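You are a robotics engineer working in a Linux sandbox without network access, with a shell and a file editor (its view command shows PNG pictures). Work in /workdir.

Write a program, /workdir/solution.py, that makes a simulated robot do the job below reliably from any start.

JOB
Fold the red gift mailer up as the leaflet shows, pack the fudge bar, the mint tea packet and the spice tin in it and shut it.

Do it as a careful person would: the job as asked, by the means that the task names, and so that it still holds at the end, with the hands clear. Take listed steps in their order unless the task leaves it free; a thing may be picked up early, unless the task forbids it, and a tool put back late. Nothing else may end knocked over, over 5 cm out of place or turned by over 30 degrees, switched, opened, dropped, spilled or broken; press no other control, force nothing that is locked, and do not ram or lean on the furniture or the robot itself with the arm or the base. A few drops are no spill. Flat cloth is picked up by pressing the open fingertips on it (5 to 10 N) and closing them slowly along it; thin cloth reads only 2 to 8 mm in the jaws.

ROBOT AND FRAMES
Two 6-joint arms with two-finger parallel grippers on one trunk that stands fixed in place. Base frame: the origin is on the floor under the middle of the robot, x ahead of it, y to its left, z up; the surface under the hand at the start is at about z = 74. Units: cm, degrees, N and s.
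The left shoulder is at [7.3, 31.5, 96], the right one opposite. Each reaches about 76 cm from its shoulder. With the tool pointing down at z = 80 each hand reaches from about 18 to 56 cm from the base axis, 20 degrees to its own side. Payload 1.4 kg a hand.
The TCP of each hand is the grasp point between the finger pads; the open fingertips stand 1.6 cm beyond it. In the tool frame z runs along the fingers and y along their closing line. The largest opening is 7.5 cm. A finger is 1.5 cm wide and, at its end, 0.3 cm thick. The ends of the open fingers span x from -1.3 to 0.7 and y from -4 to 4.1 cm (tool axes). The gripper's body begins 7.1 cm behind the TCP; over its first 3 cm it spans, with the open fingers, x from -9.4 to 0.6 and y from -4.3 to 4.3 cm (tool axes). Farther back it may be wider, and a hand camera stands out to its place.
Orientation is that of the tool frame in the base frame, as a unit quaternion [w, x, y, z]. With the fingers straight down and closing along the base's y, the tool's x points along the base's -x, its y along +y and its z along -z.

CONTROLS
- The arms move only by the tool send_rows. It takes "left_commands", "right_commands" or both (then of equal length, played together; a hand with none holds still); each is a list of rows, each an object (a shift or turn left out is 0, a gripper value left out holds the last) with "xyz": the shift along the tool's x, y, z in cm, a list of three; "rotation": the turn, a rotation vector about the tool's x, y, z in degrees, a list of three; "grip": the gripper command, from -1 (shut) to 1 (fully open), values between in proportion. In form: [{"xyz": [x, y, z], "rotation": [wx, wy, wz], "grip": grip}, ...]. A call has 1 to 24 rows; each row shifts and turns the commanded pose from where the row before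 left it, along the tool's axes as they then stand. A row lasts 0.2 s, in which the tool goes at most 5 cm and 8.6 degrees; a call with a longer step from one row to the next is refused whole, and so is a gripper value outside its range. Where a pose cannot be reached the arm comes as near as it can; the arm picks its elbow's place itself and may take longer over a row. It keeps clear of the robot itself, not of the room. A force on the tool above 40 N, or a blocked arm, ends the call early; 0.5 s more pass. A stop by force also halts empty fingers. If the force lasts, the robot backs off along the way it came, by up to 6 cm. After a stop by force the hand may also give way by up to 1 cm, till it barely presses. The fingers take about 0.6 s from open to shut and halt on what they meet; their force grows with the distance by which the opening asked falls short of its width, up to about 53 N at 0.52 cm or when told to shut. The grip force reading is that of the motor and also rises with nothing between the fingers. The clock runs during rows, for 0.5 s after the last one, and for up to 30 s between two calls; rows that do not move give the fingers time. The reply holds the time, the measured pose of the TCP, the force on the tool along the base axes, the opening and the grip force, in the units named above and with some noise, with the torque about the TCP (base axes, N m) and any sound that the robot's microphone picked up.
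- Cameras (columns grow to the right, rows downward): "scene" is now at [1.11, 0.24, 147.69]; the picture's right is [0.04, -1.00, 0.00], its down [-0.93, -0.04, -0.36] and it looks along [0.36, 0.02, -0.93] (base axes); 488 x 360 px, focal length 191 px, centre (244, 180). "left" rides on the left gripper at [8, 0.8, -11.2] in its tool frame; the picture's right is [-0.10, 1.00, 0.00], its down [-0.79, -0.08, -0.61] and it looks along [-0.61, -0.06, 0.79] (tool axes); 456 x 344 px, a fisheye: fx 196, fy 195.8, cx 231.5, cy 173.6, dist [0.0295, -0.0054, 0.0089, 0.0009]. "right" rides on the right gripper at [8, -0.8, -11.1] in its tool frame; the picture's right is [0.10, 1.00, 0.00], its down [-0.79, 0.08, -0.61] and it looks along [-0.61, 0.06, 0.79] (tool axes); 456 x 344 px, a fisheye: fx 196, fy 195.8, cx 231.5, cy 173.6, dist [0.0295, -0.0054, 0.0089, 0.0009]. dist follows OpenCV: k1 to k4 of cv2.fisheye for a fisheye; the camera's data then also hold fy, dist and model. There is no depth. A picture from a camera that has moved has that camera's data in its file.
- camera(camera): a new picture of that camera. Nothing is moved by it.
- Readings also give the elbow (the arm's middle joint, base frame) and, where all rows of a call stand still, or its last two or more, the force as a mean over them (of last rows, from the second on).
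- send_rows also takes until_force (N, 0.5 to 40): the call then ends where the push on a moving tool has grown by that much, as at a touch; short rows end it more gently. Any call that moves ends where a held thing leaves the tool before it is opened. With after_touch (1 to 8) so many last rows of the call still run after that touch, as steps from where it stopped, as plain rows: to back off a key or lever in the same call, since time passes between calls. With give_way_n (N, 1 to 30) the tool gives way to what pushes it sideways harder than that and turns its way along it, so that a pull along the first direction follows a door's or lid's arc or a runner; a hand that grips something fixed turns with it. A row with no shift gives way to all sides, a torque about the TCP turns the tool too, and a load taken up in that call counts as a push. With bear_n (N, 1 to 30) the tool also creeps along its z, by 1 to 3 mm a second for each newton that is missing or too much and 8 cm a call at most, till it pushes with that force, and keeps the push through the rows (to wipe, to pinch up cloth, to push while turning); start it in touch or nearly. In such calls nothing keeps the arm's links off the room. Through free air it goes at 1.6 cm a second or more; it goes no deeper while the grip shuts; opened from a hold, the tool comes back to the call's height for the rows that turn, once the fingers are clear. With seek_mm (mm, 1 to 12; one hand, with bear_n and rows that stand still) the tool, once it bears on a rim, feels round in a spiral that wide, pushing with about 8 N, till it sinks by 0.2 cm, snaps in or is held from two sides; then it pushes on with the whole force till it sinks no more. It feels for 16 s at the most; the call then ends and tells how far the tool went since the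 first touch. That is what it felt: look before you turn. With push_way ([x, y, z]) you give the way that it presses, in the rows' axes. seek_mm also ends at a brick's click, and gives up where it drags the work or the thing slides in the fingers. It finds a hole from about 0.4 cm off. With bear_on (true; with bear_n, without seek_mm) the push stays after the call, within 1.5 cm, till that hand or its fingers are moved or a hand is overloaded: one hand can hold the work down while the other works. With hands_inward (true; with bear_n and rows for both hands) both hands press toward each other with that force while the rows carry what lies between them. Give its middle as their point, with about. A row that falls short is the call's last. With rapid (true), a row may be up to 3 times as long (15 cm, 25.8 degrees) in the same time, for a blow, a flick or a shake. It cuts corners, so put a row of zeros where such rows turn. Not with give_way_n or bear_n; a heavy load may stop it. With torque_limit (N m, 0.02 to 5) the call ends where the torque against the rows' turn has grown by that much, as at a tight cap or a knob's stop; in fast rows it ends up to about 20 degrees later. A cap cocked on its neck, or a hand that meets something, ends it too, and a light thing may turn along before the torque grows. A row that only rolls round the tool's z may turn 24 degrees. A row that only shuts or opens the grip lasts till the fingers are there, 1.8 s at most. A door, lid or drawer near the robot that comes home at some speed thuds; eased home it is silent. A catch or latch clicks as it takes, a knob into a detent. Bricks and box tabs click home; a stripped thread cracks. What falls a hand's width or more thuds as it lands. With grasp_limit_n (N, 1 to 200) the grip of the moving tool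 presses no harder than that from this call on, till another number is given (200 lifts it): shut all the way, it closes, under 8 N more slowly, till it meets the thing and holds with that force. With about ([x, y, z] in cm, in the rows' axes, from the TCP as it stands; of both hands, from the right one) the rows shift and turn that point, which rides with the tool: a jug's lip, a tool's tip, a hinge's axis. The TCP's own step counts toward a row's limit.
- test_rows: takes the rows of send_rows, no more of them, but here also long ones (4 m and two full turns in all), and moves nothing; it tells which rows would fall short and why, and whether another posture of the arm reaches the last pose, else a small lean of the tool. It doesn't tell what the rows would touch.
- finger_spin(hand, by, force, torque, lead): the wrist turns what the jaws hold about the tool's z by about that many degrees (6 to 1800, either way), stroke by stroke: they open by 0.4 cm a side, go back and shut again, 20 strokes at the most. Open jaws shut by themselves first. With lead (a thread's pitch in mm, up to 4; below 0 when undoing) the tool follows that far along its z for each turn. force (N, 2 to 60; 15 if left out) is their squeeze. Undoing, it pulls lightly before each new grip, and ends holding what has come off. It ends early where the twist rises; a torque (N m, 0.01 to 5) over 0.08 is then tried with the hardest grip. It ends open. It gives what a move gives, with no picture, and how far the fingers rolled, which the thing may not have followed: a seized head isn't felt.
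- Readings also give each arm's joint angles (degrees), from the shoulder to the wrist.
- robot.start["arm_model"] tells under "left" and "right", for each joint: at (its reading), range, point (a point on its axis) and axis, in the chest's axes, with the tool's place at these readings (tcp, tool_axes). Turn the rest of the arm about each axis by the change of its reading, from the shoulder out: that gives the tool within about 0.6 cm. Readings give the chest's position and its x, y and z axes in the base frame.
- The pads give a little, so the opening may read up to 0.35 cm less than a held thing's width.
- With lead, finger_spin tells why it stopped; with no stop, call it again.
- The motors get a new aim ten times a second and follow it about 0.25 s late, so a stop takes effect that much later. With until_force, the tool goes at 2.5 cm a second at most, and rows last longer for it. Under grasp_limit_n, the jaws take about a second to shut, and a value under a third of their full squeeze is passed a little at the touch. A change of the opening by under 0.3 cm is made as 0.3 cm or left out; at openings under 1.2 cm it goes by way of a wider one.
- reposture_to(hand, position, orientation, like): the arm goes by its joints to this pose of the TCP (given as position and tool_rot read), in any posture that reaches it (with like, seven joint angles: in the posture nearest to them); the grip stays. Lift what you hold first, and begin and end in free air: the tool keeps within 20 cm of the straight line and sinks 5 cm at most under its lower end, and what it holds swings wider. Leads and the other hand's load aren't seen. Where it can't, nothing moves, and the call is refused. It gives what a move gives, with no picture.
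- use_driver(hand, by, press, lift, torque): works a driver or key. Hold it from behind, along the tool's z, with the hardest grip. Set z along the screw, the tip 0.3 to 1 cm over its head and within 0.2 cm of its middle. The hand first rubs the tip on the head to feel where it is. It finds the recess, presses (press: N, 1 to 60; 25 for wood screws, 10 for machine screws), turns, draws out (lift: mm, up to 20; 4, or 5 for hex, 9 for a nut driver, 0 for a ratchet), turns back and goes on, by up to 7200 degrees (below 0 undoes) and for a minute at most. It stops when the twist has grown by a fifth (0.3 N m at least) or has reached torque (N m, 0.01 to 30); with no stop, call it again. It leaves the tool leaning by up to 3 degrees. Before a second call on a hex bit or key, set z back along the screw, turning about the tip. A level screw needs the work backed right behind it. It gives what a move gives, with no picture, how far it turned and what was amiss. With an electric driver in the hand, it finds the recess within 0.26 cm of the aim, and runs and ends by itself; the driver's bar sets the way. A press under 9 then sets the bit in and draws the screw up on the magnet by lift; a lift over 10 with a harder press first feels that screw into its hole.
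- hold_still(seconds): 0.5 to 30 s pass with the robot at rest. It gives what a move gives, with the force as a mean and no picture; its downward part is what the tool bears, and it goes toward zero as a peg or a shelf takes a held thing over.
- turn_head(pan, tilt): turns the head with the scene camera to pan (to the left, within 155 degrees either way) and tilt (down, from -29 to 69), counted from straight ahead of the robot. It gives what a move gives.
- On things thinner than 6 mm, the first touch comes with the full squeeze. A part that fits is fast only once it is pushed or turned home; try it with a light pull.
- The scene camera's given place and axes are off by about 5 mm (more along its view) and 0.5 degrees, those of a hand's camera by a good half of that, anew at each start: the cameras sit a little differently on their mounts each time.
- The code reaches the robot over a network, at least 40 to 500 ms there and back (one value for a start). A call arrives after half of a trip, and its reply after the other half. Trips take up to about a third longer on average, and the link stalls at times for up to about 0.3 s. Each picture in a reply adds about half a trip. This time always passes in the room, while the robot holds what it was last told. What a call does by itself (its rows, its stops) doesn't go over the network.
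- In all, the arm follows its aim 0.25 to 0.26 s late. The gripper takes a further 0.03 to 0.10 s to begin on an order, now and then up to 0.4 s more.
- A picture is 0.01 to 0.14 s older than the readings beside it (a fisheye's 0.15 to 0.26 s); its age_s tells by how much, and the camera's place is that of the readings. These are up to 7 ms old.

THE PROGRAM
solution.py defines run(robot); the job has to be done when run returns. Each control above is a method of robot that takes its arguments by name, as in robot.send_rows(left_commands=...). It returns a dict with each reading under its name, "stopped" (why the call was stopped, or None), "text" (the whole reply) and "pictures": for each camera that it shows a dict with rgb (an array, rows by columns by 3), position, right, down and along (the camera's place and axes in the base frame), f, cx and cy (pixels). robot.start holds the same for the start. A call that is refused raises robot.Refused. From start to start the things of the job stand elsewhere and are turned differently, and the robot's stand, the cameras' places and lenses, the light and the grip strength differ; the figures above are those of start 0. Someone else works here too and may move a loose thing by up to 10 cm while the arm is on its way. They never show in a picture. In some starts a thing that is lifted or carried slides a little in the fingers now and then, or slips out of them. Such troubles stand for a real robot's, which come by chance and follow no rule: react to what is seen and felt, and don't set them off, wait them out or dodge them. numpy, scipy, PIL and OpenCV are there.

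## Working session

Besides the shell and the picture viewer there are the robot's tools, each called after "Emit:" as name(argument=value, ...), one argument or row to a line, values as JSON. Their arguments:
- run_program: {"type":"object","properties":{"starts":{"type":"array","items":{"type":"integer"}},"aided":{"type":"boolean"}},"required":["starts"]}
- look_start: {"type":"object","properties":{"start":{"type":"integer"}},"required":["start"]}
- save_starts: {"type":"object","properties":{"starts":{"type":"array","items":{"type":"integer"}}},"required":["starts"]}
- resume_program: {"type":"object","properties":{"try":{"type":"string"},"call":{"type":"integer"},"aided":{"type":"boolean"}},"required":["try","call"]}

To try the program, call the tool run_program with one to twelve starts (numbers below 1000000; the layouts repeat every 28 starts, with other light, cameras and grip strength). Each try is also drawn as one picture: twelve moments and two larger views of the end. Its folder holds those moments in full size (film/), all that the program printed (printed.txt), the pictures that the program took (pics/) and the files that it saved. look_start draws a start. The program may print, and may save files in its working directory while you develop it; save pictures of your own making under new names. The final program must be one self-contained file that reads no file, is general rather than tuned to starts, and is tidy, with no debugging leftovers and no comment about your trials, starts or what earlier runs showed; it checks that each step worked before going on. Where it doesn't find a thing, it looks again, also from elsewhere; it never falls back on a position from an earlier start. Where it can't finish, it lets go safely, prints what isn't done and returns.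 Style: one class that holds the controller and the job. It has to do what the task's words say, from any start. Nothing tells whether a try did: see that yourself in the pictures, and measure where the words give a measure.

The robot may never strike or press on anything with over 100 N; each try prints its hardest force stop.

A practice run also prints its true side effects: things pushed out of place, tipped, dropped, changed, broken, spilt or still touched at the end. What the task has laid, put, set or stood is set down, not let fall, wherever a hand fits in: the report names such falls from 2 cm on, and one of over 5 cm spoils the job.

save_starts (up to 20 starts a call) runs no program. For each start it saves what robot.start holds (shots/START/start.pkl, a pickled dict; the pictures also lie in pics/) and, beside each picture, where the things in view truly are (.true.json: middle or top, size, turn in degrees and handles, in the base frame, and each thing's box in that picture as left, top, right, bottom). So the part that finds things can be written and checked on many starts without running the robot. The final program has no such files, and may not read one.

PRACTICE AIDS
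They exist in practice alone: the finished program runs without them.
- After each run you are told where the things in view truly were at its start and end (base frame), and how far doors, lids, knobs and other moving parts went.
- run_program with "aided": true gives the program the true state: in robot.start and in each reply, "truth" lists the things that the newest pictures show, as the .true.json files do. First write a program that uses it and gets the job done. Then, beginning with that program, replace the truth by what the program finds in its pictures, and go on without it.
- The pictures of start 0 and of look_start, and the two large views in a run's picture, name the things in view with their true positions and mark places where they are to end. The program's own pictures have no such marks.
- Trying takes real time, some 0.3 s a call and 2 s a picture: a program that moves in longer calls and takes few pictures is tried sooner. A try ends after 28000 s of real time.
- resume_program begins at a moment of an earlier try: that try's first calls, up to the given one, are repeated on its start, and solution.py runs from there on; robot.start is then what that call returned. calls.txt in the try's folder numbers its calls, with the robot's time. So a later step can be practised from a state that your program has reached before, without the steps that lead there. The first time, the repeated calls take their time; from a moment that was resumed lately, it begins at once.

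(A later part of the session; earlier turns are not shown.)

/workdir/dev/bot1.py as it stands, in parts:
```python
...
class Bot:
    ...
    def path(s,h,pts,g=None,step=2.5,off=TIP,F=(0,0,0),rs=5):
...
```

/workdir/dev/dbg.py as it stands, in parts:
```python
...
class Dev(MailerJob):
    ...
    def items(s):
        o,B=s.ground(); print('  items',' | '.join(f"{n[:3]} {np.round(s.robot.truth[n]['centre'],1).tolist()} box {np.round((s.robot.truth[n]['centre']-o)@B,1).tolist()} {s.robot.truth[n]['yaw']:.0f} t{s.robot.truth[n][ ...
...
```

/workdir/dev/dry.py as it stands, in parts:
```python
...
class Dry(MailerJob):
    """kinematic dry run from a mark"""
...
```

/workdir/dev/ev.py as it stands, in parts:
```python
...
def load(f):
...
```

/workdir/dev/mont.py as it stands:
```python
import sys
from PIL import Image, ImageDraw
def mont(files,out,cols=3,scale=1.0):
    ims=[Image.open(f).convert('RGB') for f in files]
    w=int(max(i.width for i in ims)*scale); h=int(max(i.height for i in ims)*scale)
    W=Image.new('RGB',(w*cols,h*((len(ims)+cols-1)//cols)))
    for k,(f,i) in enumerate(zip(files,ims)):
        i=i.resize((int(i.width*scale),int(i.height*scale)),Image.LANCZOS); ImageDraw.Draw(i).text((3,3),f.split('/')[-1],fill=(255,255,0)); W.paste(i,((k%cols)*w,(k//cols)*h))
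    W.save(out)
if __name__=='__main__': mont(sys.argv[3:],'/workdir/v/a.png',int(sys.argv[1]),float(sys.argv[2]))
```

```bash
cd /workdir; awk '/>> the fudge bar is not packed/{f=1} f' runs/100_start52/out.txt | cut -c1-150 | head -90; ls runs/100_start52 | head -50
```

```text
475 >> the fudge bar is not packed | 39.3,-0.7,74.1 -92 t0 front=90? back=87 lid=-21 flap=73? lfe=90? lbe=90? lw=-11 lo=90 lt=80 li=99 rfe=90? rbe=90?
== 475 call 475 t=1089.0
479 raked 3 25 29 11 d -47.5,1.8,0.7 at -47.4,1.5,0.7 F 5,-9,2 | 39.3,-0.7,74.1 -92 t0 front=90? back=87 lid=-21 flap=73? lfe=90? lbe=90? lw=-11 lo=90
479 TROUBLE the left hand cannot reach [40.0, 46.0, 85.0] | 39.3,-0.7,74.1 -92 t0 front=90? back=87 lid=-21 flap=73? lfe=90? lbe=90? lw=-11 lo=90 lt=8
483 L insist<insist [] | 39.3,-0.7,74.1 -92 t0 front=89? back=87 lid=-21 flap=81? lfe=90? lbe=90? lw=-11 lo=90 lt=80 li=99 rfe=90? rbe=90? ro=90 rt=81
483 >> the fudge bar is not packed | 39.3,-0.7,74.1 -92 t0 front=89? back=87 lid=-21 flap=81? lfe=90? lbe=90? lw=-11 lo=90 lt=80 li=99 rfe=90? rbe=90?
== 483 call 483 t=1109.7
489 fudge bar [48.6 51.2 31.1] seen [48.8 51.3 28.9] 0.66 (0, 28) | 39.3,-0.7,74.1 -92 t0 front=89? back=86 lid=-21 flap=81? lfe=90? lbe=90? lw=-11 lo
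492 fudge bar [48.8 51.3 28.9] seen [49.1 51.4 28.9] 0.67 (0, 28) | 39.3,-0.7,74.1 -92 t0 front=89? back=86 lid=-21 flap=81? lfe=90? lbe=90? lw=-11 lo
496 gripped 4.1 7.6 0.3 d -52.2,9.5,0.6 at -52.5,10.5,1.4 F -1,1,-1 | 39.3,-0.7,74.1 -92 t0 front=89? back=86 lid=-21 flap=81? lfe=90? lbe=90? lw=-11 
500 L pack<pack [lid+4 flap+10] | 39.3,-0.7,74.1 -92 t0 front=91 back=89 lid=-28 flap=73 lfe=90? lbe=90? lw=-11 lo=90 lt=80 li=99 rfe=90? rbe=90? ro=9
502 laid d -2.8,1.3,0.6 at 0.8,7.9,7.1 F -5,-7,23 | 45.3,-13.3,74.1 -95 t0 front=91 back=90 lid=-27 flap=72 lfe=90? lbe=90? lw=-11 lo=90 lt=81 li=99 r
507 L pack<pack [-0.2,0.4,0.2 flap+10] | 45.6,-14.3,74.1 -90 t0 front=91 back=90 lid=-27 flap=72 lfe=90? lbe=90? lw=-11? lo=90 lt=81 li=99 rfe=90? rbe
  items fud [45.6, -2.3, 74.9] box [-11.6, 0.8, 0.9] -5 t0 | min [51.9, 37.3, 74.9] box [-51.1, 7.6, 0.9] 10 t0 | spi [36.0, -42.9, 74.9] box [28.9, -
507 >> the mint tea packet is not packed | 45.6,-14.3,74.1 -90 t0 front=91 back=90 lid=-27 flap=72 lfe=90? lbe=90? lw=-11? lo=90 lt=81 li=99 rfe=90? r
== 507 call 507 t=1160.7
513 mint tea packet [51.  37.8 13.9] seen [51.3 38.2  9.6] 0.86 (0, 28) | 45.6,-14.3,74.1 -90 t0 front=91 back=90 lid=-27 flap=72 lfe=90? lbe=90? lw=-
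516 mint tea packet [51.3 38.2  9.6] seen [51.8 37.9  9.6] 0.80 (0, 28) | 45.6,-14.3,74.1 -90 t0 front=91 back=90 lid=-27 flap=72 lfe=90? lbe=90? lw=-
520 gripped 4.75 5.7 0.3 d -51.7,7.5,0.6 at -52.1,8.4,0.8 F -0,4,-1 | 45.6,-14.3,74.1 -90 t0 front=91 back=90 lid=-27 flap=72 lfe=90? lbe=90? lw=-11 l
524 L pack<pack [-0.1,0.4,0.3 flap+10] | 45.6,-14.3,74.1 -90 t0 front=91 back=90 lid=-27 flap=72 lfe=90 lbe=90? lw=-11 lo=90 lt=81 li=99 rfe=90? rbe=9
524 carry failed | 45.6,-14.3,74.1 -90 t0 front=91 back=90 lid=-27 flap=72 lfe=90 lbe=90? lw=-11 lo=90 lt=81 li=99 rfe=90? rbe=90? ro=90 rt=81 ri=99?
524 laid d -22.0,-1.1,3.5 at -22.1,0.2,3.0 F -4,-5,1 | 45.6,-14.3,74.1 -90 t0 front=91 back=90 lid=-27 flap=72 lfe=90 lbe=90? lw=-11 lo=90 lt=81 li=99
528 L pack<pack [-0.2,0.4,0.2 flap+10] | 45.6,-14.3,74.1 -90 t0 front=91 back=90 lid=-27 flap=72 lfe=90 lbe=90? lw=-11? lo=90 lt=81 li=99 rfe=90? rbe=
  items fud [45.6, -2.3, 74.9] box [-11.6, 0.8, 0.9] -5 t0 | min [43.8, 7.8, 74.9] box [-21.7, -0.9, 0.9] 1 t0 | spi [36.0, -42.9, 74.9] box [28.9, -9
528 >> the mint tea packet is not packed | 45.6,-14.3,74.1 -90 t0 front=91 back=90 lid=-27 flap=72 lfe=90 lbe=90? lw=-11? lo=90 lt=81 li=99 rfe=90? rb
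== 528 call 528 t=1198.7
534 mint tea packet [43.1  8.1  3.2] seen [44.   8.2  3.2] 0.86 (0, 28) | 45.6,-14.3,74.1 -90 t0 front=91 back=90 lid=-27 flap=72 lfe=90 lbe=90? lw=-1
537 mint tea packet [44.   8.2  3.2] seen [44.3  7.9  3.2] 0.80 (0, 28) | 45.6,-14.3,74.1 -90 t0 front=91 back=90 lid=-27 flap=72 lfe=90 lbe=90? lw=-1
541 gripped 4.79 2.9 0.4 d -21.8,-0.4,0.7 at -22.3,1.2,0.6 F 2,2,-1 | 45.6,-14.3,74.1 -90 t0 front=91 back=90 lid=-27 flap=72 lfe=90 lbe=90? lw=-11 lo
545 L pack<pack [flap+10] | 45.6,-14.3,74.1 -90 t0 front=91 back=90 lid=-27 flap=72 lfe=90 lbe=90? lw=-11 lo=90 lt=81 li=99 rfe=90? rbe=90? ro=90 rt=8
545 carry failed | 45.6,-14.3,74.1 -90 t0 front=91 back=90 lid=-27 flap=72 lfe=90 lbe=90? lw=-11 lo=90 lt=81 li=99 rfe=90? rbe=90? ro=90 rt=81 ri=99?
545 laid d -22.1,-1.0,3.5 at -22.6,0.4,3.2 F 3,4,-2 | 45.6,-14.3,74.1 -90 t0 front=91 back=90 lid=-27 flap=72 lfe=90 lbe=90? lw=-11 lo=90 lt=81 li=99 
549 L pack<pack [-0.1,0.4,0.2 flap+10] | 45.6,-14.3,74.1 -90 t0 front=91 back=90 lid=-27 flap=72 lfe=90 lbe=90? lw=-11? lo=90 lt=81 li=99 rfe=90? rbe=
  items fud [45.6, -2.3, 74.9] box [-11.6, 0.7, 0.9] -5 t0 | min [43.0, 8.3, 74.9] box [-22.2, -1.7, 0.9] 1 t0 | spi [36.0, -42.9, 74.9] box [28.9, -9
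549 >> the mint tea packet is not packed | 45.6,-14.3,74.1 -90 t0 front=91 back=90 lid=-27 flap=72 lfe=90 lbe=90? lw=-11? lo=90 lt=81 li=99 rfe=90? rb
== 549 call 549 t=1234.6
555 mint tea packet [42.5  8.6  3.2] seen [43.5  8.8  1.1] 0.85 (0, 28) | 45.6,-14.3,74.1 -90 t0 front=91 back=90 lid=-27 flap=72 lfe=90 lbe=90? lw=-1
558 mint tea packet [43.5  8.8  1.1] seen [43.7  8.4  1.1] 0.80 (0, 28) | 45.6,-14.3,74.1 -90 t0 front=91 back=90 lid=-27 flap=72 lfe=90 lbe=90? lw=-1
562 gripped 4.75 7.1 0.4 d -22.3,-1.1,0.8 at -22.7,0.1,0.7 F -0,1,-0 | 45.6,-14.3,74.1 -90 t0 front=91 back=90 lid=-27 flap=72 lfe=90 lbe=90? lw=-11 l
566 L pack<pack [flap+11] | 45.6,-14.3,74.1 -90 t0 front=91 back=90 lid=-27 flap=72 lfe=90 lbe=90? lw=-11 lo=90 lt=81 li=99 rfe=90? rbe=90? ro=90 rt=8
566 carry failed | 45.6,-14.3,74.1 -90 t0 front=91 back=90 lid=-27 flap=72 lfe=90 lbe=90? lw=-11 lo=90 lt=81 li=99 rfe=90? rbe=90? ro=90 rt=81 ri=99?
566 laid d -22.1,-1.0,3.5 at -22.5,0.1,2.6 F -3,-3,1 | 45.6,-14.3,74.1 -90 t0 front=91 back=90 lid=-27 flap=72 lfe=90 lbe=90? lw=-11 lo=90 lt=81 li=99
570 L pack<pack [-0.1,0.4,0.1 flap+10] | 45.6,-14.3,74.1 -90 t0 front=91 back=90 lid=-27 flap=72 lfe=90 lbe=90? lw=-10? lo=90 lt=81 li=99 rfe=90? rbe=
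  items fud [45.6, -2.3, 74.9] box [-11.6, 0.7, 0.9] -5 t0 | min [43.1, 8.0, 74.9] box [-21.9, -1.6, 0.9] 1 t0 | spi [36.0, -42.9, 74.9] box [28.9, -9
570 >> the mint tea packet is not packed | 45.6,-14.3,74.1 -90 t0 front=91 back=90 lid=-27 flap=72 lfe=90 lbe=90? lw=-10? lo=90 lt=81 li=99 rfe=90? rb
== 570 call 570 t=1270.7
576 mint tea packet [42.5  8.5  3.2] seen [43.6  8.6  3.2] 0.85 (0, 28) | 45.6,-14.3,74.1 -90 t0 front=91 back=90 lid=-27 flap=72 lfe=90 lbe=90? lw=-1
579 mint tea packet [43.6  8.6  3.2] seen [42.8  8.3  3.2] 0.83 (0, 28) | 45.6,-14.3,74.1 -90 t0 front=91 back=90 lid=-27 flap=72 lfe=90 lbe=90? lw=-1
583 gripped 4.79 6.4 0.4 d -22.2,-1.9,0.7 at -22.4,-0.6,0.6 F 2,2,-0 | 45.6,-14.3,74.1 -90 t0 front=91 back=90 lid=-27 flap=72 lfe=90 lbe=90? lw=-11 l
587 L pack<pack [flap+11] | 45.6,-14.3,74.1 -90 t0 front=91 back=90 lid=-27 flap=72 lfe=90 lbe=90? lw=-11 lo=90 lt=81 li=99 rfe=90? rbe=90? ro=90 rt=8
587 carry failed | 45.6,-14.3,74.1 -90 t0 front=91 back=90 lid=-27 flap=72 lfe=90? lbe=90? lw=-11 lo=90 lt=81 li=99 rfe=90? rbe=90? ro=90 rt=81 ri=99
587 laid d -22.1,-1.0,3.5 at -22.5,0.6,3.2 F -3,-6,1 | 45.6,-14.3,74.1 -90 t0 front=91 back=90 lid=-27 flap=72 lfe=90? lbe=90? lw=-11 lo=90 lt=81 li=9
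591 L pack<pack [-0.1,0.4,0.2 flap+11] | 45.6,-14.3,74.1 -90 t0 front=91 back=90 lid=-27 flap=72 lfe=90? lbe=90? lw=-10? lo=90 lt=81 li=99 rfe=90? rbe
  items fud [45.6, -2.3, 74.9] box [-11.6, 0.8, 0.9] -5 t0 | min [44.4, 8.1, 74.9] box [-22.0, -0.3, 0.9] -1 t0 | spi [36.0, -42.9, 74.9] box [28.9, -
591 >> the mint tea packet is not packed | 45.6,-14.3,74.1 -90 t0 front=91 back=90 lid=-27 flap=72 lfe=90? lbe=90? lw=-10? lo=90 lt=81 li=99 rfe=90? r
== 591 call 591 t=1307.0
ABORT the mint tea packet is not packed
== end call 591 t=1307.0
calls.txt
film
film.png
l103.pkl
l109.pkl
l114.pkl
l119.pkl
l123.pkl
l129.pkl
l131.pkl
l137.pkl
l138.pkl
l145.pkl
l151.pkl
l157.pkl
l162.pkl
l168.pkl
l178.pkl
l185.pkl
l195.pkl
l202.pkl
l217.pkl
l231.pkl
l235.pkl
l240.pkl
l245.pkl
l251.pkl
l262.pkl
l269.pkl
l287.pkl
l293.pkl
l299.pkl
l305.pkl
l315.pkl
l324.pkl
l334.pkl
l362.pkl
l370.pkl
l377.pkl
l383.pkl
l393.pkl
l403.pkl
l413.pkl
l421.pkl
l459.pkl
l471.pkl
l483.pkl
l500.pkl
l507.pkl
l524.pkl
```

```bash
cd /workdir; grep -n -B6 -A8 "STOP.*force" runs/100_start34/out.txt | cut -c1-200; grep -h " half " runs/100_start*/out.txt | cut -c1-200 | awk '{print $1,$2,$3,$4,$5,$6,$7,$8,$13,$14,$15,$16}' | head -30; grep -c straighten_front runs/100_start*/out.txt
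```

```text
154-416 L crease_side<close_side [rbe+7] | 40.1,0.4,74.2 -90 t0 front=91 back=89 lid=5 lfe=90? lbe=89 lo=90 lt=80 li=99 rfe=94 rbe=91 rt=3 ri=14
155-416 >> the right side is not latched | 40.1,0.4,74.2 -90 t0 front=91 back=89 lid=5 lfe=90? lbe=89 lo=90 lt=80 li=99 rfe=94 rbe=91 rt=3 ri=14
156-== 416 call 416 t=867.1
157-418 opened d 12.7,7.5,13.5 at 12.7,7.4,13.3 F -0,-9,1 | 40.1,0.4,74.1 -90 t0 front=91 back=86 lfe=90? lbe=90 lo=90 lt=80 li=99 rfe=94 rbe=91 rw=-20 rt=2 ri=13
158-419 leaned d 7.2,6.7,13.4 at 7.6,6.8,13.0 F 0,-8,2 | 40.2,0.4,74.1 -89 t0 front=91 back=84 lid=-3 lfe=90? lbe=89 lo=90 lt=80 li=99 rfe=94 rbe=91 rw=-26 rt=2? ri=13?
159-424 L open_wing<close_side [rbe+7] | 40.2,0.4,74.2 -89 t0 front=91 back=88 lid=3 lfe=90? lbe=89 lo=90 lt=80 li=99 rfe=94 rbe=91 rw=-10 rt=2 ri=13
160:STOP 426 stopped in row 4 (right hand): the force on the tool passed  [-0.5, 1.5, 2.2] [-1.9, 0.8, 1.8]
161-426 TROUBLE stopped in row 4 (right hand): the force on the tool passed its limit at 40 N (the readings are from after the stop); the commanded pose is now the measured one | 40.2,0.4,74.1 -89 t0 
162-437 L insist<insist [rbe+7] | 40.2,0.4,74.1 -89 t0 front=92 back=89 lfe=90? lbe=90 lo=90 lt=80 li=99 rfe=94 rbe=91 rw=-10 rt=4 ri=15
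163-437 >> the right side is not latched | 40.2,0.4,74.1 -89 t0 front=92 back=89 lfe=90? lbe=90 lo=90 lt=80 li=99 rfe=94 rbe=91 rw=-10 rt=4 ri=15
164-== 437 call 437 t=908.7
165-441 L take_front<close_side [ro-6 rt+13] | 40.2,0.4,74.1 -89 t0 front=91 back=88 lid=3 lfe=90? lbe=90 lo=90 lt=80 li=99 rfe=94 rbe=98? rw=-11? ro=7 rt=-13 ri=15
166-447 L take_front<close_side [rbe+5] | 40.5,0.3,74.1 -89 t0 front=91 back=88 lid=3 lfe=90? lbe=90 lo=90 lt=80 li=99 rfe=94 rbe=91 rw=-11? ri=18?
167-447 front held 0.25 d -3.5,-6.0,4.2 at -3.7,-5.6,3.8 F -1,-1,15 | 40.5,0.3,74.1 -89 t0 front=91 back=88 lid=3 lfe=90? lbe=90 lo=90 lt=80 li=99 rfe=94 rbe=91 rw=-11? ri=18?
168-449 opened d 12.7,7.5,13.5 at 12.8,7.6,13.3 F -0,-8,2 | 40.5,0.3,74.1 -89 t0 front=91 back=87 lfe=90? lbe=90 lo=90 lt=80 li=99 rfe=93 rbe=91 rw=-23 ri=18?
563 half d -7.4,3.3,14.4 at -7.3,3.1,14.6 F -3,-0,-3 front=91 back=91 lid=-23 flap=68
587 half d 7.7,3.1,14.3 at 7.6,3.3,14.2 F 3,-0,-5 front=91 back=91 lid=-22 flap=65
540 half d -7.7,2.9,14.3 at -7.6,2.9,14.4 F -2,3,-4 front=90 back=91 lid=-21 flap=71
564 half d 7.4,3.1,14.4 at 7.3,3.2,14.6 F 1,0,-5 front=91 back=91 lid=-22 flap=65
582 half d -7.4,3.2,14.4 at -7.3,3.1,14.7 F -2,1,-4 front=91 back=91 lid=-23 flap=71
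606 half d 7.7,3.0,14.3 at 7.7,3.0,14.5 F 2,-0,-5 front=91 back=91 lid=-22 flap=67
497 half d -7.4,3.2,14.4 at -7.2,3.1,14.8 F -2,-0,-4 front=91 back=91 lid=-23 flap=69
521 half d 7.7,3.1,14.3 at 7.3,3.1,14.7 F 3,-1,-2 front=91 back=91 lid=-23 flap=69
537 half d -7.7,3.2,14.4 at -7.5,3.0,15.0 F -2,1,-3 front=91 back=91 lid=-22 flap=71
561 half d 7.4,3.2,14.4 at 7.5,3.4,14.5 F 2,-1,-4 front=91 back=91 lid=-22 flap=71
498 half d -7.4,3.4,14.5 at -7.3,3.3,14.5 F -2,-0,-5 front=91 back=91 lid=-24 flap=72
522 half d 7.7,3.3,14.4 at 7.5,3.2,14.5 F 2,-0,-4 front=91 back=91 lid=-18 flap=72
510 half d -7.7,2.9,14.3 at -7.5,2.9,14.3 F -3,-0,-4 front=91 back=91 lid=-21 flap=69
535 half d 7.4,2.9,14.3 at 7.3,3.1,14.5 F 3,0,-4 front=91 back=91 lid=-21 flap=69
525 half d -7.7,3.0,14.3 at -7.8,2.9,14.3 F -3,2,-5 front=91 back=91 lid=-21 flap=70
549 half d 7.4,3.1,14.4 at 7.0,3.0,14.5 F 3,-1,-4 front=91 back=90 lid=-23 flap=70
522 half d -7.7,3.2,14.4 at -7.4,3.9,13.4 F -2,-0,-4 front=91 back=90 lid=-24 flap=65
546 half d 7.4,3.3,14.4 at 7.1,3.4,14.6 F 2,0,-5 front=91 back=91 lid=-23 flap=62
517 half d -7.6,3.1,14.3 at -7.5,2.9,14.6 F -2,1,-3 front=91 back=91 lid=-22 flap=70
542 half d 7.4,3.2,14.4 at 7.1,3.4,14.6 F 2,1,-4 front=91 back=91 lid=-22 flap=70
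513 half d -7.4,3.3,14.4 at -7.2,3.1,14.8 F -2,-0,-3 front=91 back=91 lid=-23 flap=70
537 half d 7.6,3.2,14.3 at 7.6,3.2,14.5 F 3,-1,-5 front=91 back=91 lid=-22 flap=70
runs/100_start32/out.txt:0
runs/100_start33/out.txt:0
runs/100_start34/out.txt:1
runs/100_start37/out.txt:0
runs/100_start38/out.txt:1
runs/100_start39/out.txt:0
runs/100_start40/out.txt:0
runs/100_start43/out.txt:0
runs/100_start44/out.txt:0
runs/100_start47/out.txt:1
runs/100_start52/out.txt:0
runs/100_start53/out.txt:1
```

```bash
cd /workdir; sed -n 478,506p runs/100_start52/calls.txt | cut -c1-250; ls runs/100_start52/film; cat dev/dbg.py | head -100; ls runs/100_start52/pics | tail -120 | head -50
```

```text
478 1096.3 s send_rows
479 1102.1 s send_rows
480 1103.3 s send_rows
481 1104.8 s send_rows
482 1109.7 s send_rows
483 1110.2 s camera
484 1112.1 s turn_head
485 1112.6 s camera
486 1115.5 s send_rows
487 1116.9 s send_rows
488 1118.1 s send_rows
489 1118.6 s camera
490 1120.4 s send_rows
491 1121.6 s send_rows
492 1122.1 s camera
493 1125.1 s send_rows
494 1126.5 s send_rows
495 1130.6 s send_rows
496 1132.6 s hold_still
497 1137.2 s send_rows
498 1138.7 s hold_still
499 1139.2 s camera
500 1139.8 s camera
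501 1145.9 s send_rows
502 1148.3 s send_rows
503 1149.8 s send_rows
504 1155.7 s send_rows
505 1158.1 s send_rows
506 1160.7 s send_rows
00_0s.png
01_176s.png
02_404s.png
03_519s.png
04_678s.png
05_843s.png
06_1027s.png
07_1113s.png
08_1190s.png
09_1226s.png
10_1271s.png
11_1308s.png
import sys,os,pickle,glob,time,copy,traceback,importlib
import sol
from sol import *
from PIL import Image
np.set_printoptions(precision=2,suppress=True,linewidth=200)
TN={'front wall':'front','back wall':'back','lid':'lid','tuck flap':'flap'}
for h in HANDS: TN.update({f'{h} front ear':f'{h} front ear',f'{h} back ear':f'{h} back ear',f'{h} lid wing':f'{h} wing',f'{h} outer wall':f'{h} outer',f'{h} wall top':f'{h} top',f'{h} inner wall':f'{h} inner'})
SHORT={n:''.join(w[0] for w in n.split()) if ' ' in n else n for n in NAMES}
STATIC=('robot','panel_map','edge_points','edge_normals','edge_panels','moved_by')
def overlay(j,view,x=None,scale=2):
    x=j.x if x is None else x
    im=cv2.resize(view['rgb'],None,fx=scale,fy=scale,interpolation=cv2.INTER_CUBIC)
    pts,pan,px,n,sil=j.visible_edges(view,x,*j.unfold(x)[:2])
    for p,s in zip(px,sil): cv2.circle(im,tuple(int(v) for v in (p+.5)*scale),1,(0,255,0) if s else (0,255,255),-1)
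    cs,_=cv2.findContours(cv2.resize(view['clear'],None,fx=scale,fy=scale),cv2.RETR_LIST,cv2.CHAIN_APPROX_SIMPLE); cv2.drawContours(im,cs,-1,(60,60,255),1)
    return im
def slim(v): return {k:(w.copy() if k=='error' else w) for k,w in v.items() if k not in('light','red','redness','clear','warm','yellow')}
def errors(e,t,stale=(),lim=4):
    d=e-t; d[5]=(d[5]+np.pi)%(2*np.pi)-np.pi; o=[]
    if np.hypot(*d[:2])>.35 or abs(d[5])>.025: o.append(f'{d[0]:.1f},{d[1]:.1f},{np.degrees(d[5]):.1f}')
    if np.hypot(*d[3:5])>.06: o.append(f'tip{np.degrees(np.hypot(*d[3:5])):.0f}')
    return ' '.join(o+[f'{SHORT[k]}{np.degrees(d[i]):+.0f}' for k,i in CREASE.items() if abs(d[i])>np.radians(lim) and k not in stale])
class Abort(Exception): pass
class Spy:
    def __init__(s,robot): s.r=robot; s.start=robot.start; s.Refused=robot.Refused; s.n=0; s.job=None; s.truth={}; s.marks=[]; s.see(robot.start)
    def see(s,r):
        for t in r.get('truth') or []:
            n=t['name'].replace('red gift mailer','').strip() or 'box'; s.truth[TN.get(n,n)]=dict(t,n=s.n)
    def __getattr__(s,k):
        f=getattr(s.r,k)
        def g(**kw):
            r=f(**kw); s.n+=1; s.see(r); s.last=r
            for key in r:
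                if not key.startswith(('left_','right_','chest','head','text','truth','time','stopped','pictures','taken')) and 'allow a turn' not in key and 'stops so far' not in key: print('NOTE',s.n,key,str(r[key])[:200])
            for l in r['text'].split(chr(10)):
                if any(w in l.lower() for w in ('click','sound','thud','heard','crack','snap')): print('SOUND',s.n,l[:160])
            if r.get("stopped"): print("STOP",s.n,r["stopped"][:60],r["left_wrist_force"],r["right_wrist_force"])
            return r
        return g
class Dev(MailerJob):
    def __init__(s,robot):
        spy=Spy(robot)
        if robot.start.get('time',1)>0.01 or 'arm_model' not in robot.start:
            src=min((pickle.load(open(f,'rb')) for f in glob.glob('/workdir/dev/resume/*.pkl')),key=lambda d:abs(d['state']['reading']['time']-robot.start['time'])+np.abs(np.array(robot.start.get('right_position',0))-d['state']['reading']['right_position']).max()); s.src=src.get('name'); s.pinned={}; s.clearance=0; s.treats={}; s.unsettled=set(); s.__dict__.update(src['state']); s.tries={}; s.trace=(); s.until=None; s.patience=3; s.cheat=False; spy.n=src['n']; spy.truth=src['truth']; spy.see(robot.start); s.robot=spy; s.build_model()
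            if 'left_position' in robot.start: assert np.abs(np.array(robot.start['right_position'])-s.reading['right_position']).max()<1.5,'wrong resume state'
        else: MailerJob.__init__(s,spy)
    def mark(s,name):
        st={k:v for k,v in s.__dict__.items() if k not in STATIC}; st['reading']={k:v for k,v in s.reading.items() if k!='pictures'}
        pickle.dump(dict(state=st,n=s.robot.n,truth=s.robot.truth),open(f'm_{name}.pkl','wb')); print(f'== {name} call {s.robot.n} t={s.reading["time"]}')
    def shoot(s,c):
        v=MailerJob.shoot(s,c); n=f'p{s.robot.n:03d}_{c}'; v['n']=s.robot.n
        if not s.inlook: pickle.dump(dict(view=slim(v),x=s.x.copy(),cov=s.cov.copy(),truth=copy.deepcopy(s.robot.truth),n=s.robot.n),open(n+'.pkl','wb')); Image.fromarray(v['rgb']).save(n+'.png')
        return v
    inlook=False; cheat=False
    def look(s,shift=.4):
        s.inlook=True; s.n0=s.robot.n
        try: return MailerJob.look(s,shift)
        finally: s.inlook=False
    def update(s,views,shift):
        rec=dict(views=[slim(v) for v in views],x=s.x.copy(),cov=s.cov.copy(),shift=shift,tag=sys._getframe(3).f_code.co_name+'<'+sys._getframe(4).f_code.co_name,pinned=list(s.pinned),done=set(s.done),arms=s.arms); drift=dict(s.drift)
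        if not hasattr(s,'bias'): s.bias=np.zeros(3)
        MailerJob.update(s,views,shift); est=s.x.copy(); out=''
        if 'box' in s.robot.truth:
            s.tx=est.copy(); t=s.true_state(s.n0); t[22:]=rec['x'][22:]; t[[0,1,5]]+=s.bias; rec['true']=t; rec['stale']=set(s.stale); out=errors(est,t,s.stale)
            if s.cheat:
                for k in s.stale: t[CREASE[k]]=rec['x'][CREASE[k]]
                if np.hypot(*t[3:5])<.03: t[2:5]=0
                s.x=t.copy(); s.drift=drift; c=s.cov; s.cov=rec['cov']*0; s.cov[22:,22:]=rec['cov'][22:,22:]; s.cov[:22,:22]=np.diag(np.minimum(np.diag(c)[:22],[.04]*3+[1e-4]*3+[1e-3]*16))
        pickle.dump(rec,open(f'l{s.robot.n:03d}.pkl','wb')); s.show(f"L {rec['tag']} [{out}]",since=s.n0)
    def calibrate(s):
        MailerJob.calibrate(s)
        if 'box' in s.robot.truth:
            s.tx=s.x.copy(); x=s.true_state(s.robot.n-1); s.bias=s.x[[0,1,5]]-x[[0,1,5]]; s.bias[2]=(s.bias[2]+np.pi)%(2*np.pi)-np.pi; print('bias',s.bias*[1,1,57.3],'edge',s.edge,'place',s.blank_place)
    def insist(s,what,done,step,*a,**k):
        def step2(*a):
            s.mark(f'{s.robot.n:03d}'); s.tries=getattr(s,'tries',{}); k=what+str([s.angle(n)>v for n,v in (('front',10),('back',6),('back',22),('left inner',12),('right inner',12))]); s.tries[k]=s.tries.get(k,0)+1
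            if s.tries[k]>s.patience: raise Abort(what)
            step(*a)
        if s.until and s.until in what: raise Abort('until')
        MailerJob.insist(s,what,done,step2,*a,**k)
    until=None; patience=3; trace=()
    def work(s,hand,*stops,offset=TIP,**k):
        if sys._getframe(1).f_code.co_name not in s.trace: return MailerJob.work(s,hand,*stops,offset=offset,**k)
        for st in stops:
            MailerJob.work(s,hand,st,offset=offset,**k); offset=st.get('pad',offset); s.log(' . '+','.join('%.1f'%a for a in st.get('push',(0,0,0))),hand,offset)
    def align(s,goal):
        MailerJob.align(s,goal); s.mark(f'{s.robot.n:03d}')
    def log(s,tag='',hand=None,offset=TIP): s.show(tag,hand,np.asarray(offset)*[1,SIDE[hand] if hand else 1,1])
    def peek(s,*cams):
        for c in cams: s.shoot(c)
    def true_state(s,since=None):
        from scipy.optimize import least_squares
        T={k:t for k,t in s.robot.truth.items() if t['n']>=(since or s.robot.n)}; T['box']=s.robot.truth['box']; x=getattr(s,'tx',s.x).copy(); t=T['box']; x[:2]=t['centre'][:2]; x[5]=np.radians(t['yaw']); x[2:5]=0
        for k in CREASE:
            if k in T and 'now' in T[k]: x[CREASE[k]]=np.radians(T[k]['now'])
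        def res(d):
            y=x.copy(); y[:22]+=d; R,S,_=s.unfold(y); o=[d[:6]*[1,1,.1,1,1,10],[d[CREASE[k]]*(100 if k in T else .05) for k in CREASE]]
            for i,n in enumerate(NAMES):
                k='box' if i==0 else n
                if k in T:
395_scene.json
395_scene.png
396_left.json
396_left.png
397_right.json
397_right.png
404_scene.json
404_scene.png
405_right.json
405_right.png
411_scene.json
411_scene.png
412_right.json
412_right.png
416_scene.json
416_scene.png
417_left.json
417_left.png
418_right.json
418_right.png
426_scene.json
426_scene.png
427_left.json
427_left.png
428_right.json
428_right.png
436_scene.json
436_scene.png
437_left.json
437_left.png
438_right.json
438_right.png
446_scene.json
446_scene.png
447_left.json
447_left.png
448_right.json
448_right.png
454_scene.json
454_scene.png
455_left.json
455_left.png
456_right.json
456_right.png
493_scene.json
493_scene.png
494_left.json
494_left.png
495_right.json
495_right.png
```

```bash
cd /workdir; cat dev/dry.py; sed -n 100,140p dev/dbg.py; ls runs/100_start52/pics | tail -75 | grep png | head -30; ls runs/100_start52/p*.png | tail -30
```

```text
import sys; sys.path.insert(0,'/workdir/dev')
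from dbg import *
class Dry(MailerJob):
    """kinematic dry run from a mark"""
    def __init__(s,f):
        s.__dict__.update(pickle.load(open(f,'rb'))['state']); s.build_model(); s.rows=0; s.reading=dict(s.reading); s.worst=9
    def joints(s,h): return s.goal[h]
    def send(s,targets,**k):
        s.rows+=len(targets)
    def command(s,h,q,f,o):
        s.worst=min(s.worst,np.abs(s.arms[h]['limits']-q[:,None]).min()); return MailerJob.command(s,h,q,f,o)
    def wait(s,t): pass
    def anchor(s,h): pass
    def look(s,*a): print('look rows',s.rows,'limit margin %.0f'%np.degrees(s.worst)); s.worst=9
    def log(s,tag='',hand=None,offset=TIP): print(tag,np.round(s.local(hand,offset),1) if hand else '')
if __name__=='__main__':
    j=Dry('runs/094_start14/m_476.pkl'); j.fold_wing('right'); j.fold_wing('left'); j.close_lid('right')
    j=Dry('runs/094_start12/m_443.pkl'); j.open_wing('right'); j.take_front('right'); j.open_wing('left')
                if k in T:
                    P=np.array(PANELS[n][3]); o.append(R[i]@np.r_[(P.min(0)+P.max(0))/2,.15]+S[i]-T[k]['centre'])
            return np.concatenate(o)
        x[:22]+=least_squares(res,np.zeros(22),loss='soft_l1',f_scale=.2,max_nfev=15).x; s.tx=x; kids={k:[n for i,n in enumerate(NAMES) if s.moved_by[i,NAMES.index(k)]] for k in CREASE}
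        s.stale={k for k in CREASE if not any(n in T for n in kids[k])}; return x
    def show(s,tag='',hand=None,offset=TIP,since=None):
        T=s.robot.truth; t=T.get('box'); f=lambda v:','.join('%.1f'%a for a in v); o,B=s.frame(); out=f'{s.robot.n} {tag}'
        if hand:
            p,R=s.chain(hand,s.goal[hand])[:2]; out+=f" d {f((p+R@offset-o)@B)} at {f((s.point(hand,offset)-o)@B)} F {','.join('%.0f'%a for a in np.array(s.reading[hand+'_wrist_force'])@B)}"
        if t: x=np.degrees(s.true_state(since)); out+=f" | {f(t['centre'])} {t['yaw']:.0f} t{t['tilt']} "+' '.join(f"{SHORT[k]}={x[CREASE[k]]:.0f}{'?' if k in s.stale else ''}" for k in CREASE if abs(x[CREASE[k]])>1.5)
        print(out)
    def items(s):
        o,B=s.ground(); print('  items',' | '.join(f"{n[:3]} {np.round(s.robot.truth[n]['centre'],1).tolist()} box {np.round((s.robot.truth[n]['centre']-o)@B,1).tolist()} {s.robot.truth[n]['yaw']:.0f} t{s.robot.truth[n]['tilt']}{'' if s.robot.truth[n]['n']==s.robot.n else '?'}" for n in TREATS if n in s.robot.truth))
def main(robot,f,cls=Dev):
    so=sys.stdout; sys.stdout=open('out.txt','w',buffering=1); j=None
    try: j=cls(robot); f(j)
    except Abort as e: print('ABORT',e)
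    except Exception: print(traceback.format_exc(limit=-4).replace("    ","").replace("^","").replace("~","")[-420:])
    finally:
        if j: j.mark('end')
        sys.stdout=so
def offline(start=0):
    class R: pass
    r=R(); r.start=pickle.load(open(f'/workdir/shots/{start}/start.pkl','rb')); return MailerJob(r)
def loadview(j,f):
    d=pickle.load(open(f,'rb')); j.x=d['x']; j.cov=d['cov']; return j.develop(d['view']),d
493_scene.png
494_left.png
495_right.png
505_scene.png
506_left.png
507_right.png
513_scene.png
519_scene.png
521_scene.png
525_left.png
528_left.png
535_scene.png
536_left.png
543_scene.png
545_scene.png
549_left.png
552_left.png
559_scene.png
560_left.png
564_scene.png
566_scene.png
570_left.png
573_left.png
580_scene.png
581_left.png
585_scene.png
587_scene.png
591_left.png
594_left.png
601_scene.png
runs/100_start52/p064_scene.png
runs/100_start52/p068_right.png
runs/100_start52/p071_right.png
runs/100_start52/p082_scene.png
runs/100_start52/p084_scene.png
runs/100_start52/p088_left.png
runs/100_start52/p091_left.png
runs/100_start52/p102_scene.png
runs/100_start52/p220_scene.png
runs/100_start52/p222_scene.png
runs/100_start52/p224_scene.png
runs/100_start52/p226_scene.png
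runs/100_start52/p228_scene.png
runs/100_start52/p230_scene.png
runs/100_start52/p477_scene.png
runs/100_start52/p485_scene.png
runs/100_start52/p489_left.png
runs/100_start52/p492_left.png
runs/100_start52/p509_scene.png
runs/100_start52/p513_left.png
runs/100_start52/p516_left.png
runs/100_start52/p530_scene.png
runs/100_start52/p534_left.png
runs/100_start52/p537_left.png
runs/100_start52/p551_scene.png
runs/100_start52/p555_left.png
runs/100_start52/p558_left.png
runs/100_start52/p572_scene.png
runs/100_start52/p576_left.png
runs/100_start52/p579_left.png
```

```bash
cd /workdir; P=runs/100_start52/pics; python3 dev/mont.py 3 1 $P/528_left.png $P/535_scene.png $P/536_left.png $P/543_scene.png $P/525_left.png runs/100_start52/film/07_1113s.png; cat > /tmp/d.py <<'E'
import sys; sys.path.insert(0,'/workdir/dev')
from dry import *
d=pickle.load(open('runs/100_start52/l500.pkl','rb'))
for v in d['views']: print(v['name'],{k:np.round(w,2) for k,w in v.items() if k in('q','error','position')})
j=Dry('runs/100_start52/m_483.pkl'); print(j.unsettled, j.clearance)
v=d['views'][1]; print(v.keys())
E
python3 /tmp/d.py
```

```text
scene {'position': array([  2.23,  -0.  , 148.64]), 'error': array([0., 0., 0., 0., 0., 0., 0.])}
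left {'position': array([26.91, 21.7 , 83.91]), 'error': array([0., 0., 0., 0., 0., 0., 0.]), 'q': array([ 0.31,  0.33,  2.38, -0.09,  1.72,  0.27])}
set() 0.0
dict_keys(['position', 'right', 'down', 'along', 'f', 'cx', 'cy', 'fy', 'dist', 'model', 'age_s', 'rgb', 'name', 'at', 'axes', 'error', 'arms', 'q', 'bend', 'n'])
```

View /workdir/v/a.png

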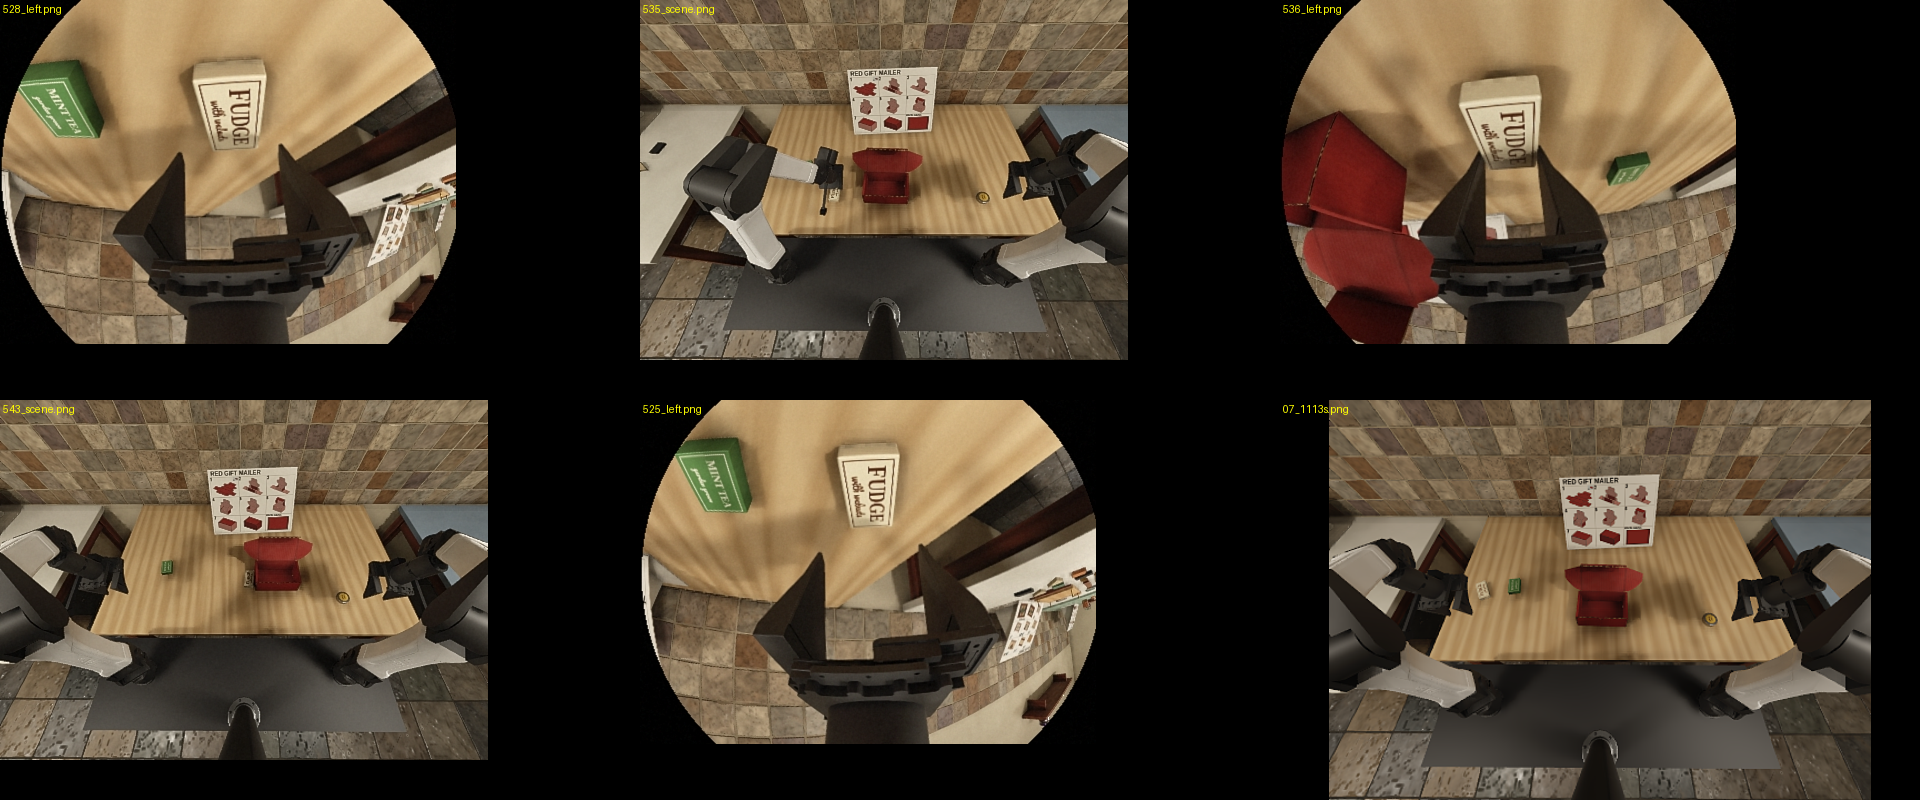

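```bash
cd /workdir; python3 - <<'E'
import glob,re,numpy as np
R=[]
for f in sorted(glob.glob('runs/09[4-9]_start*/out.txt')+glob.glob('runs/100_start*/out.txt')):
    L=open(f).read().split('\n'); name=None
    for i,l in enumerate(L):
        m=re.match(r'\d+ (fudge bar|mint tea packet|spice tin) \[.*seen \[(.*?)\] (\S+) \((.*)\)',l)
        if m: name=m[1]; seen=m[2]; g=m[4]
        m=re.match(r'\d+ gripped (\S+) (\S+) (\S+) d (\S+) at (\S+)',l)
        if m:
            d=np.array(m[4].split(','),float); a=np.array(m[5].split(','),float)
            nxt=next((x for x in L[i+1:i+8] if ' laid ' in x or ' set ' in x or 'carry failed' in x),'')
            R.append((name,float(m[3]),a[2]-float(m[3]),np.hypot(*(a-d)[:2]),float(m[2]),' laid ' in nxt,g,f))
import collections
A=np.array([r[1:6] for r in R],float); print(len(A))
for k,n in enumerate(['touch','rise','xy off','force']): print(n,np.percentile(A[:,k],[0,5,25,50,75,95,100]).round(2))
print([ (r[0][:3],r[1],round(r[2],1),round(r[3],1),r[6],r[7][5:17]) for r in R if r[2]>.75])
E
cat dev/inbox.py; grep -h " laid " runs/09[4-9]_start*/out.txt runs/100_start*/out.txt | awk '{print $4,$6,$8}' | head -60 | column -c 200
```

```text
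185
touch [-0.3   0.    0.1   0.2   0.3   0.48  0.6 ]
rise [0.1  0.1  0.2  0.3  0.5  0.78 3.4 ]
xy off [0.   0.02 0.14 0.22 0.32 0.55 1.68]
force [2.4 3.4 5.9 6.6 7.2 7.9 8.6]
[('min', 0.0, np.float64(0.9), np.float64(0.2), '0, 32', '094_start11/'), ('min', 0.1, np.float64(3.4), np.float64(0.1), '0, 28', '094_start12/'), ('min', 0.1, np.float64(1.0), np.float64(0.4), '0, 28', '094_start14/'), ('min', 0.1, np.float64(3.4), np.float64(0.2), '0, 28', '098_start12/'), ('min', 0.1, np.float64(1.0), np.float64(0.3), '0, 28', '098_start14/'), ('min', 0.0, np.float64(0.8), np.float64(0.1), '0, 28', '100_start34/'), ('min', 0.2, np.float64(0.8), np.float64(0.3), '0, 28', '100_start38/'), ('min', 0.0, np.float64(0.9), np.float64(0.3), '0, 32', '100_start39/'), ('fud', 0.3, np.float64(1.1), np.float64(1.0), '0, 28', '100_start52/'), ('fud', 0.2, np.float64(1.0), np.float64(0.3), '0, 28', '100_start53/')]
import sys; sys.path.insert(0,'/workdir/dev')
from dbg import *
for d in sys.argv[1:]:
    out=''
    for f in sorted(glob.glob(d+'/m_[0-9]*.pkl')):
        m=pickle.load(open(f,'rb')); s=m['state']; T=m['truth']
        if len(s['done'])==2 and not s['treats']:
            b=T['box']; R=about(UP,b['yaw'])
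            out+=' | '+' '.join(f"{n[:3]} {np.round((np.array(T[n]['centre'])-b['centre'])@R,1)[:2].tolist()} {(T[n]['yaw']-b['yaw'])%180-90:.0f}" for n in TREATS if n in T) if len(out)<10 or 'last' in f else ''
    print(d[5:],out)bash: column: command not found
```

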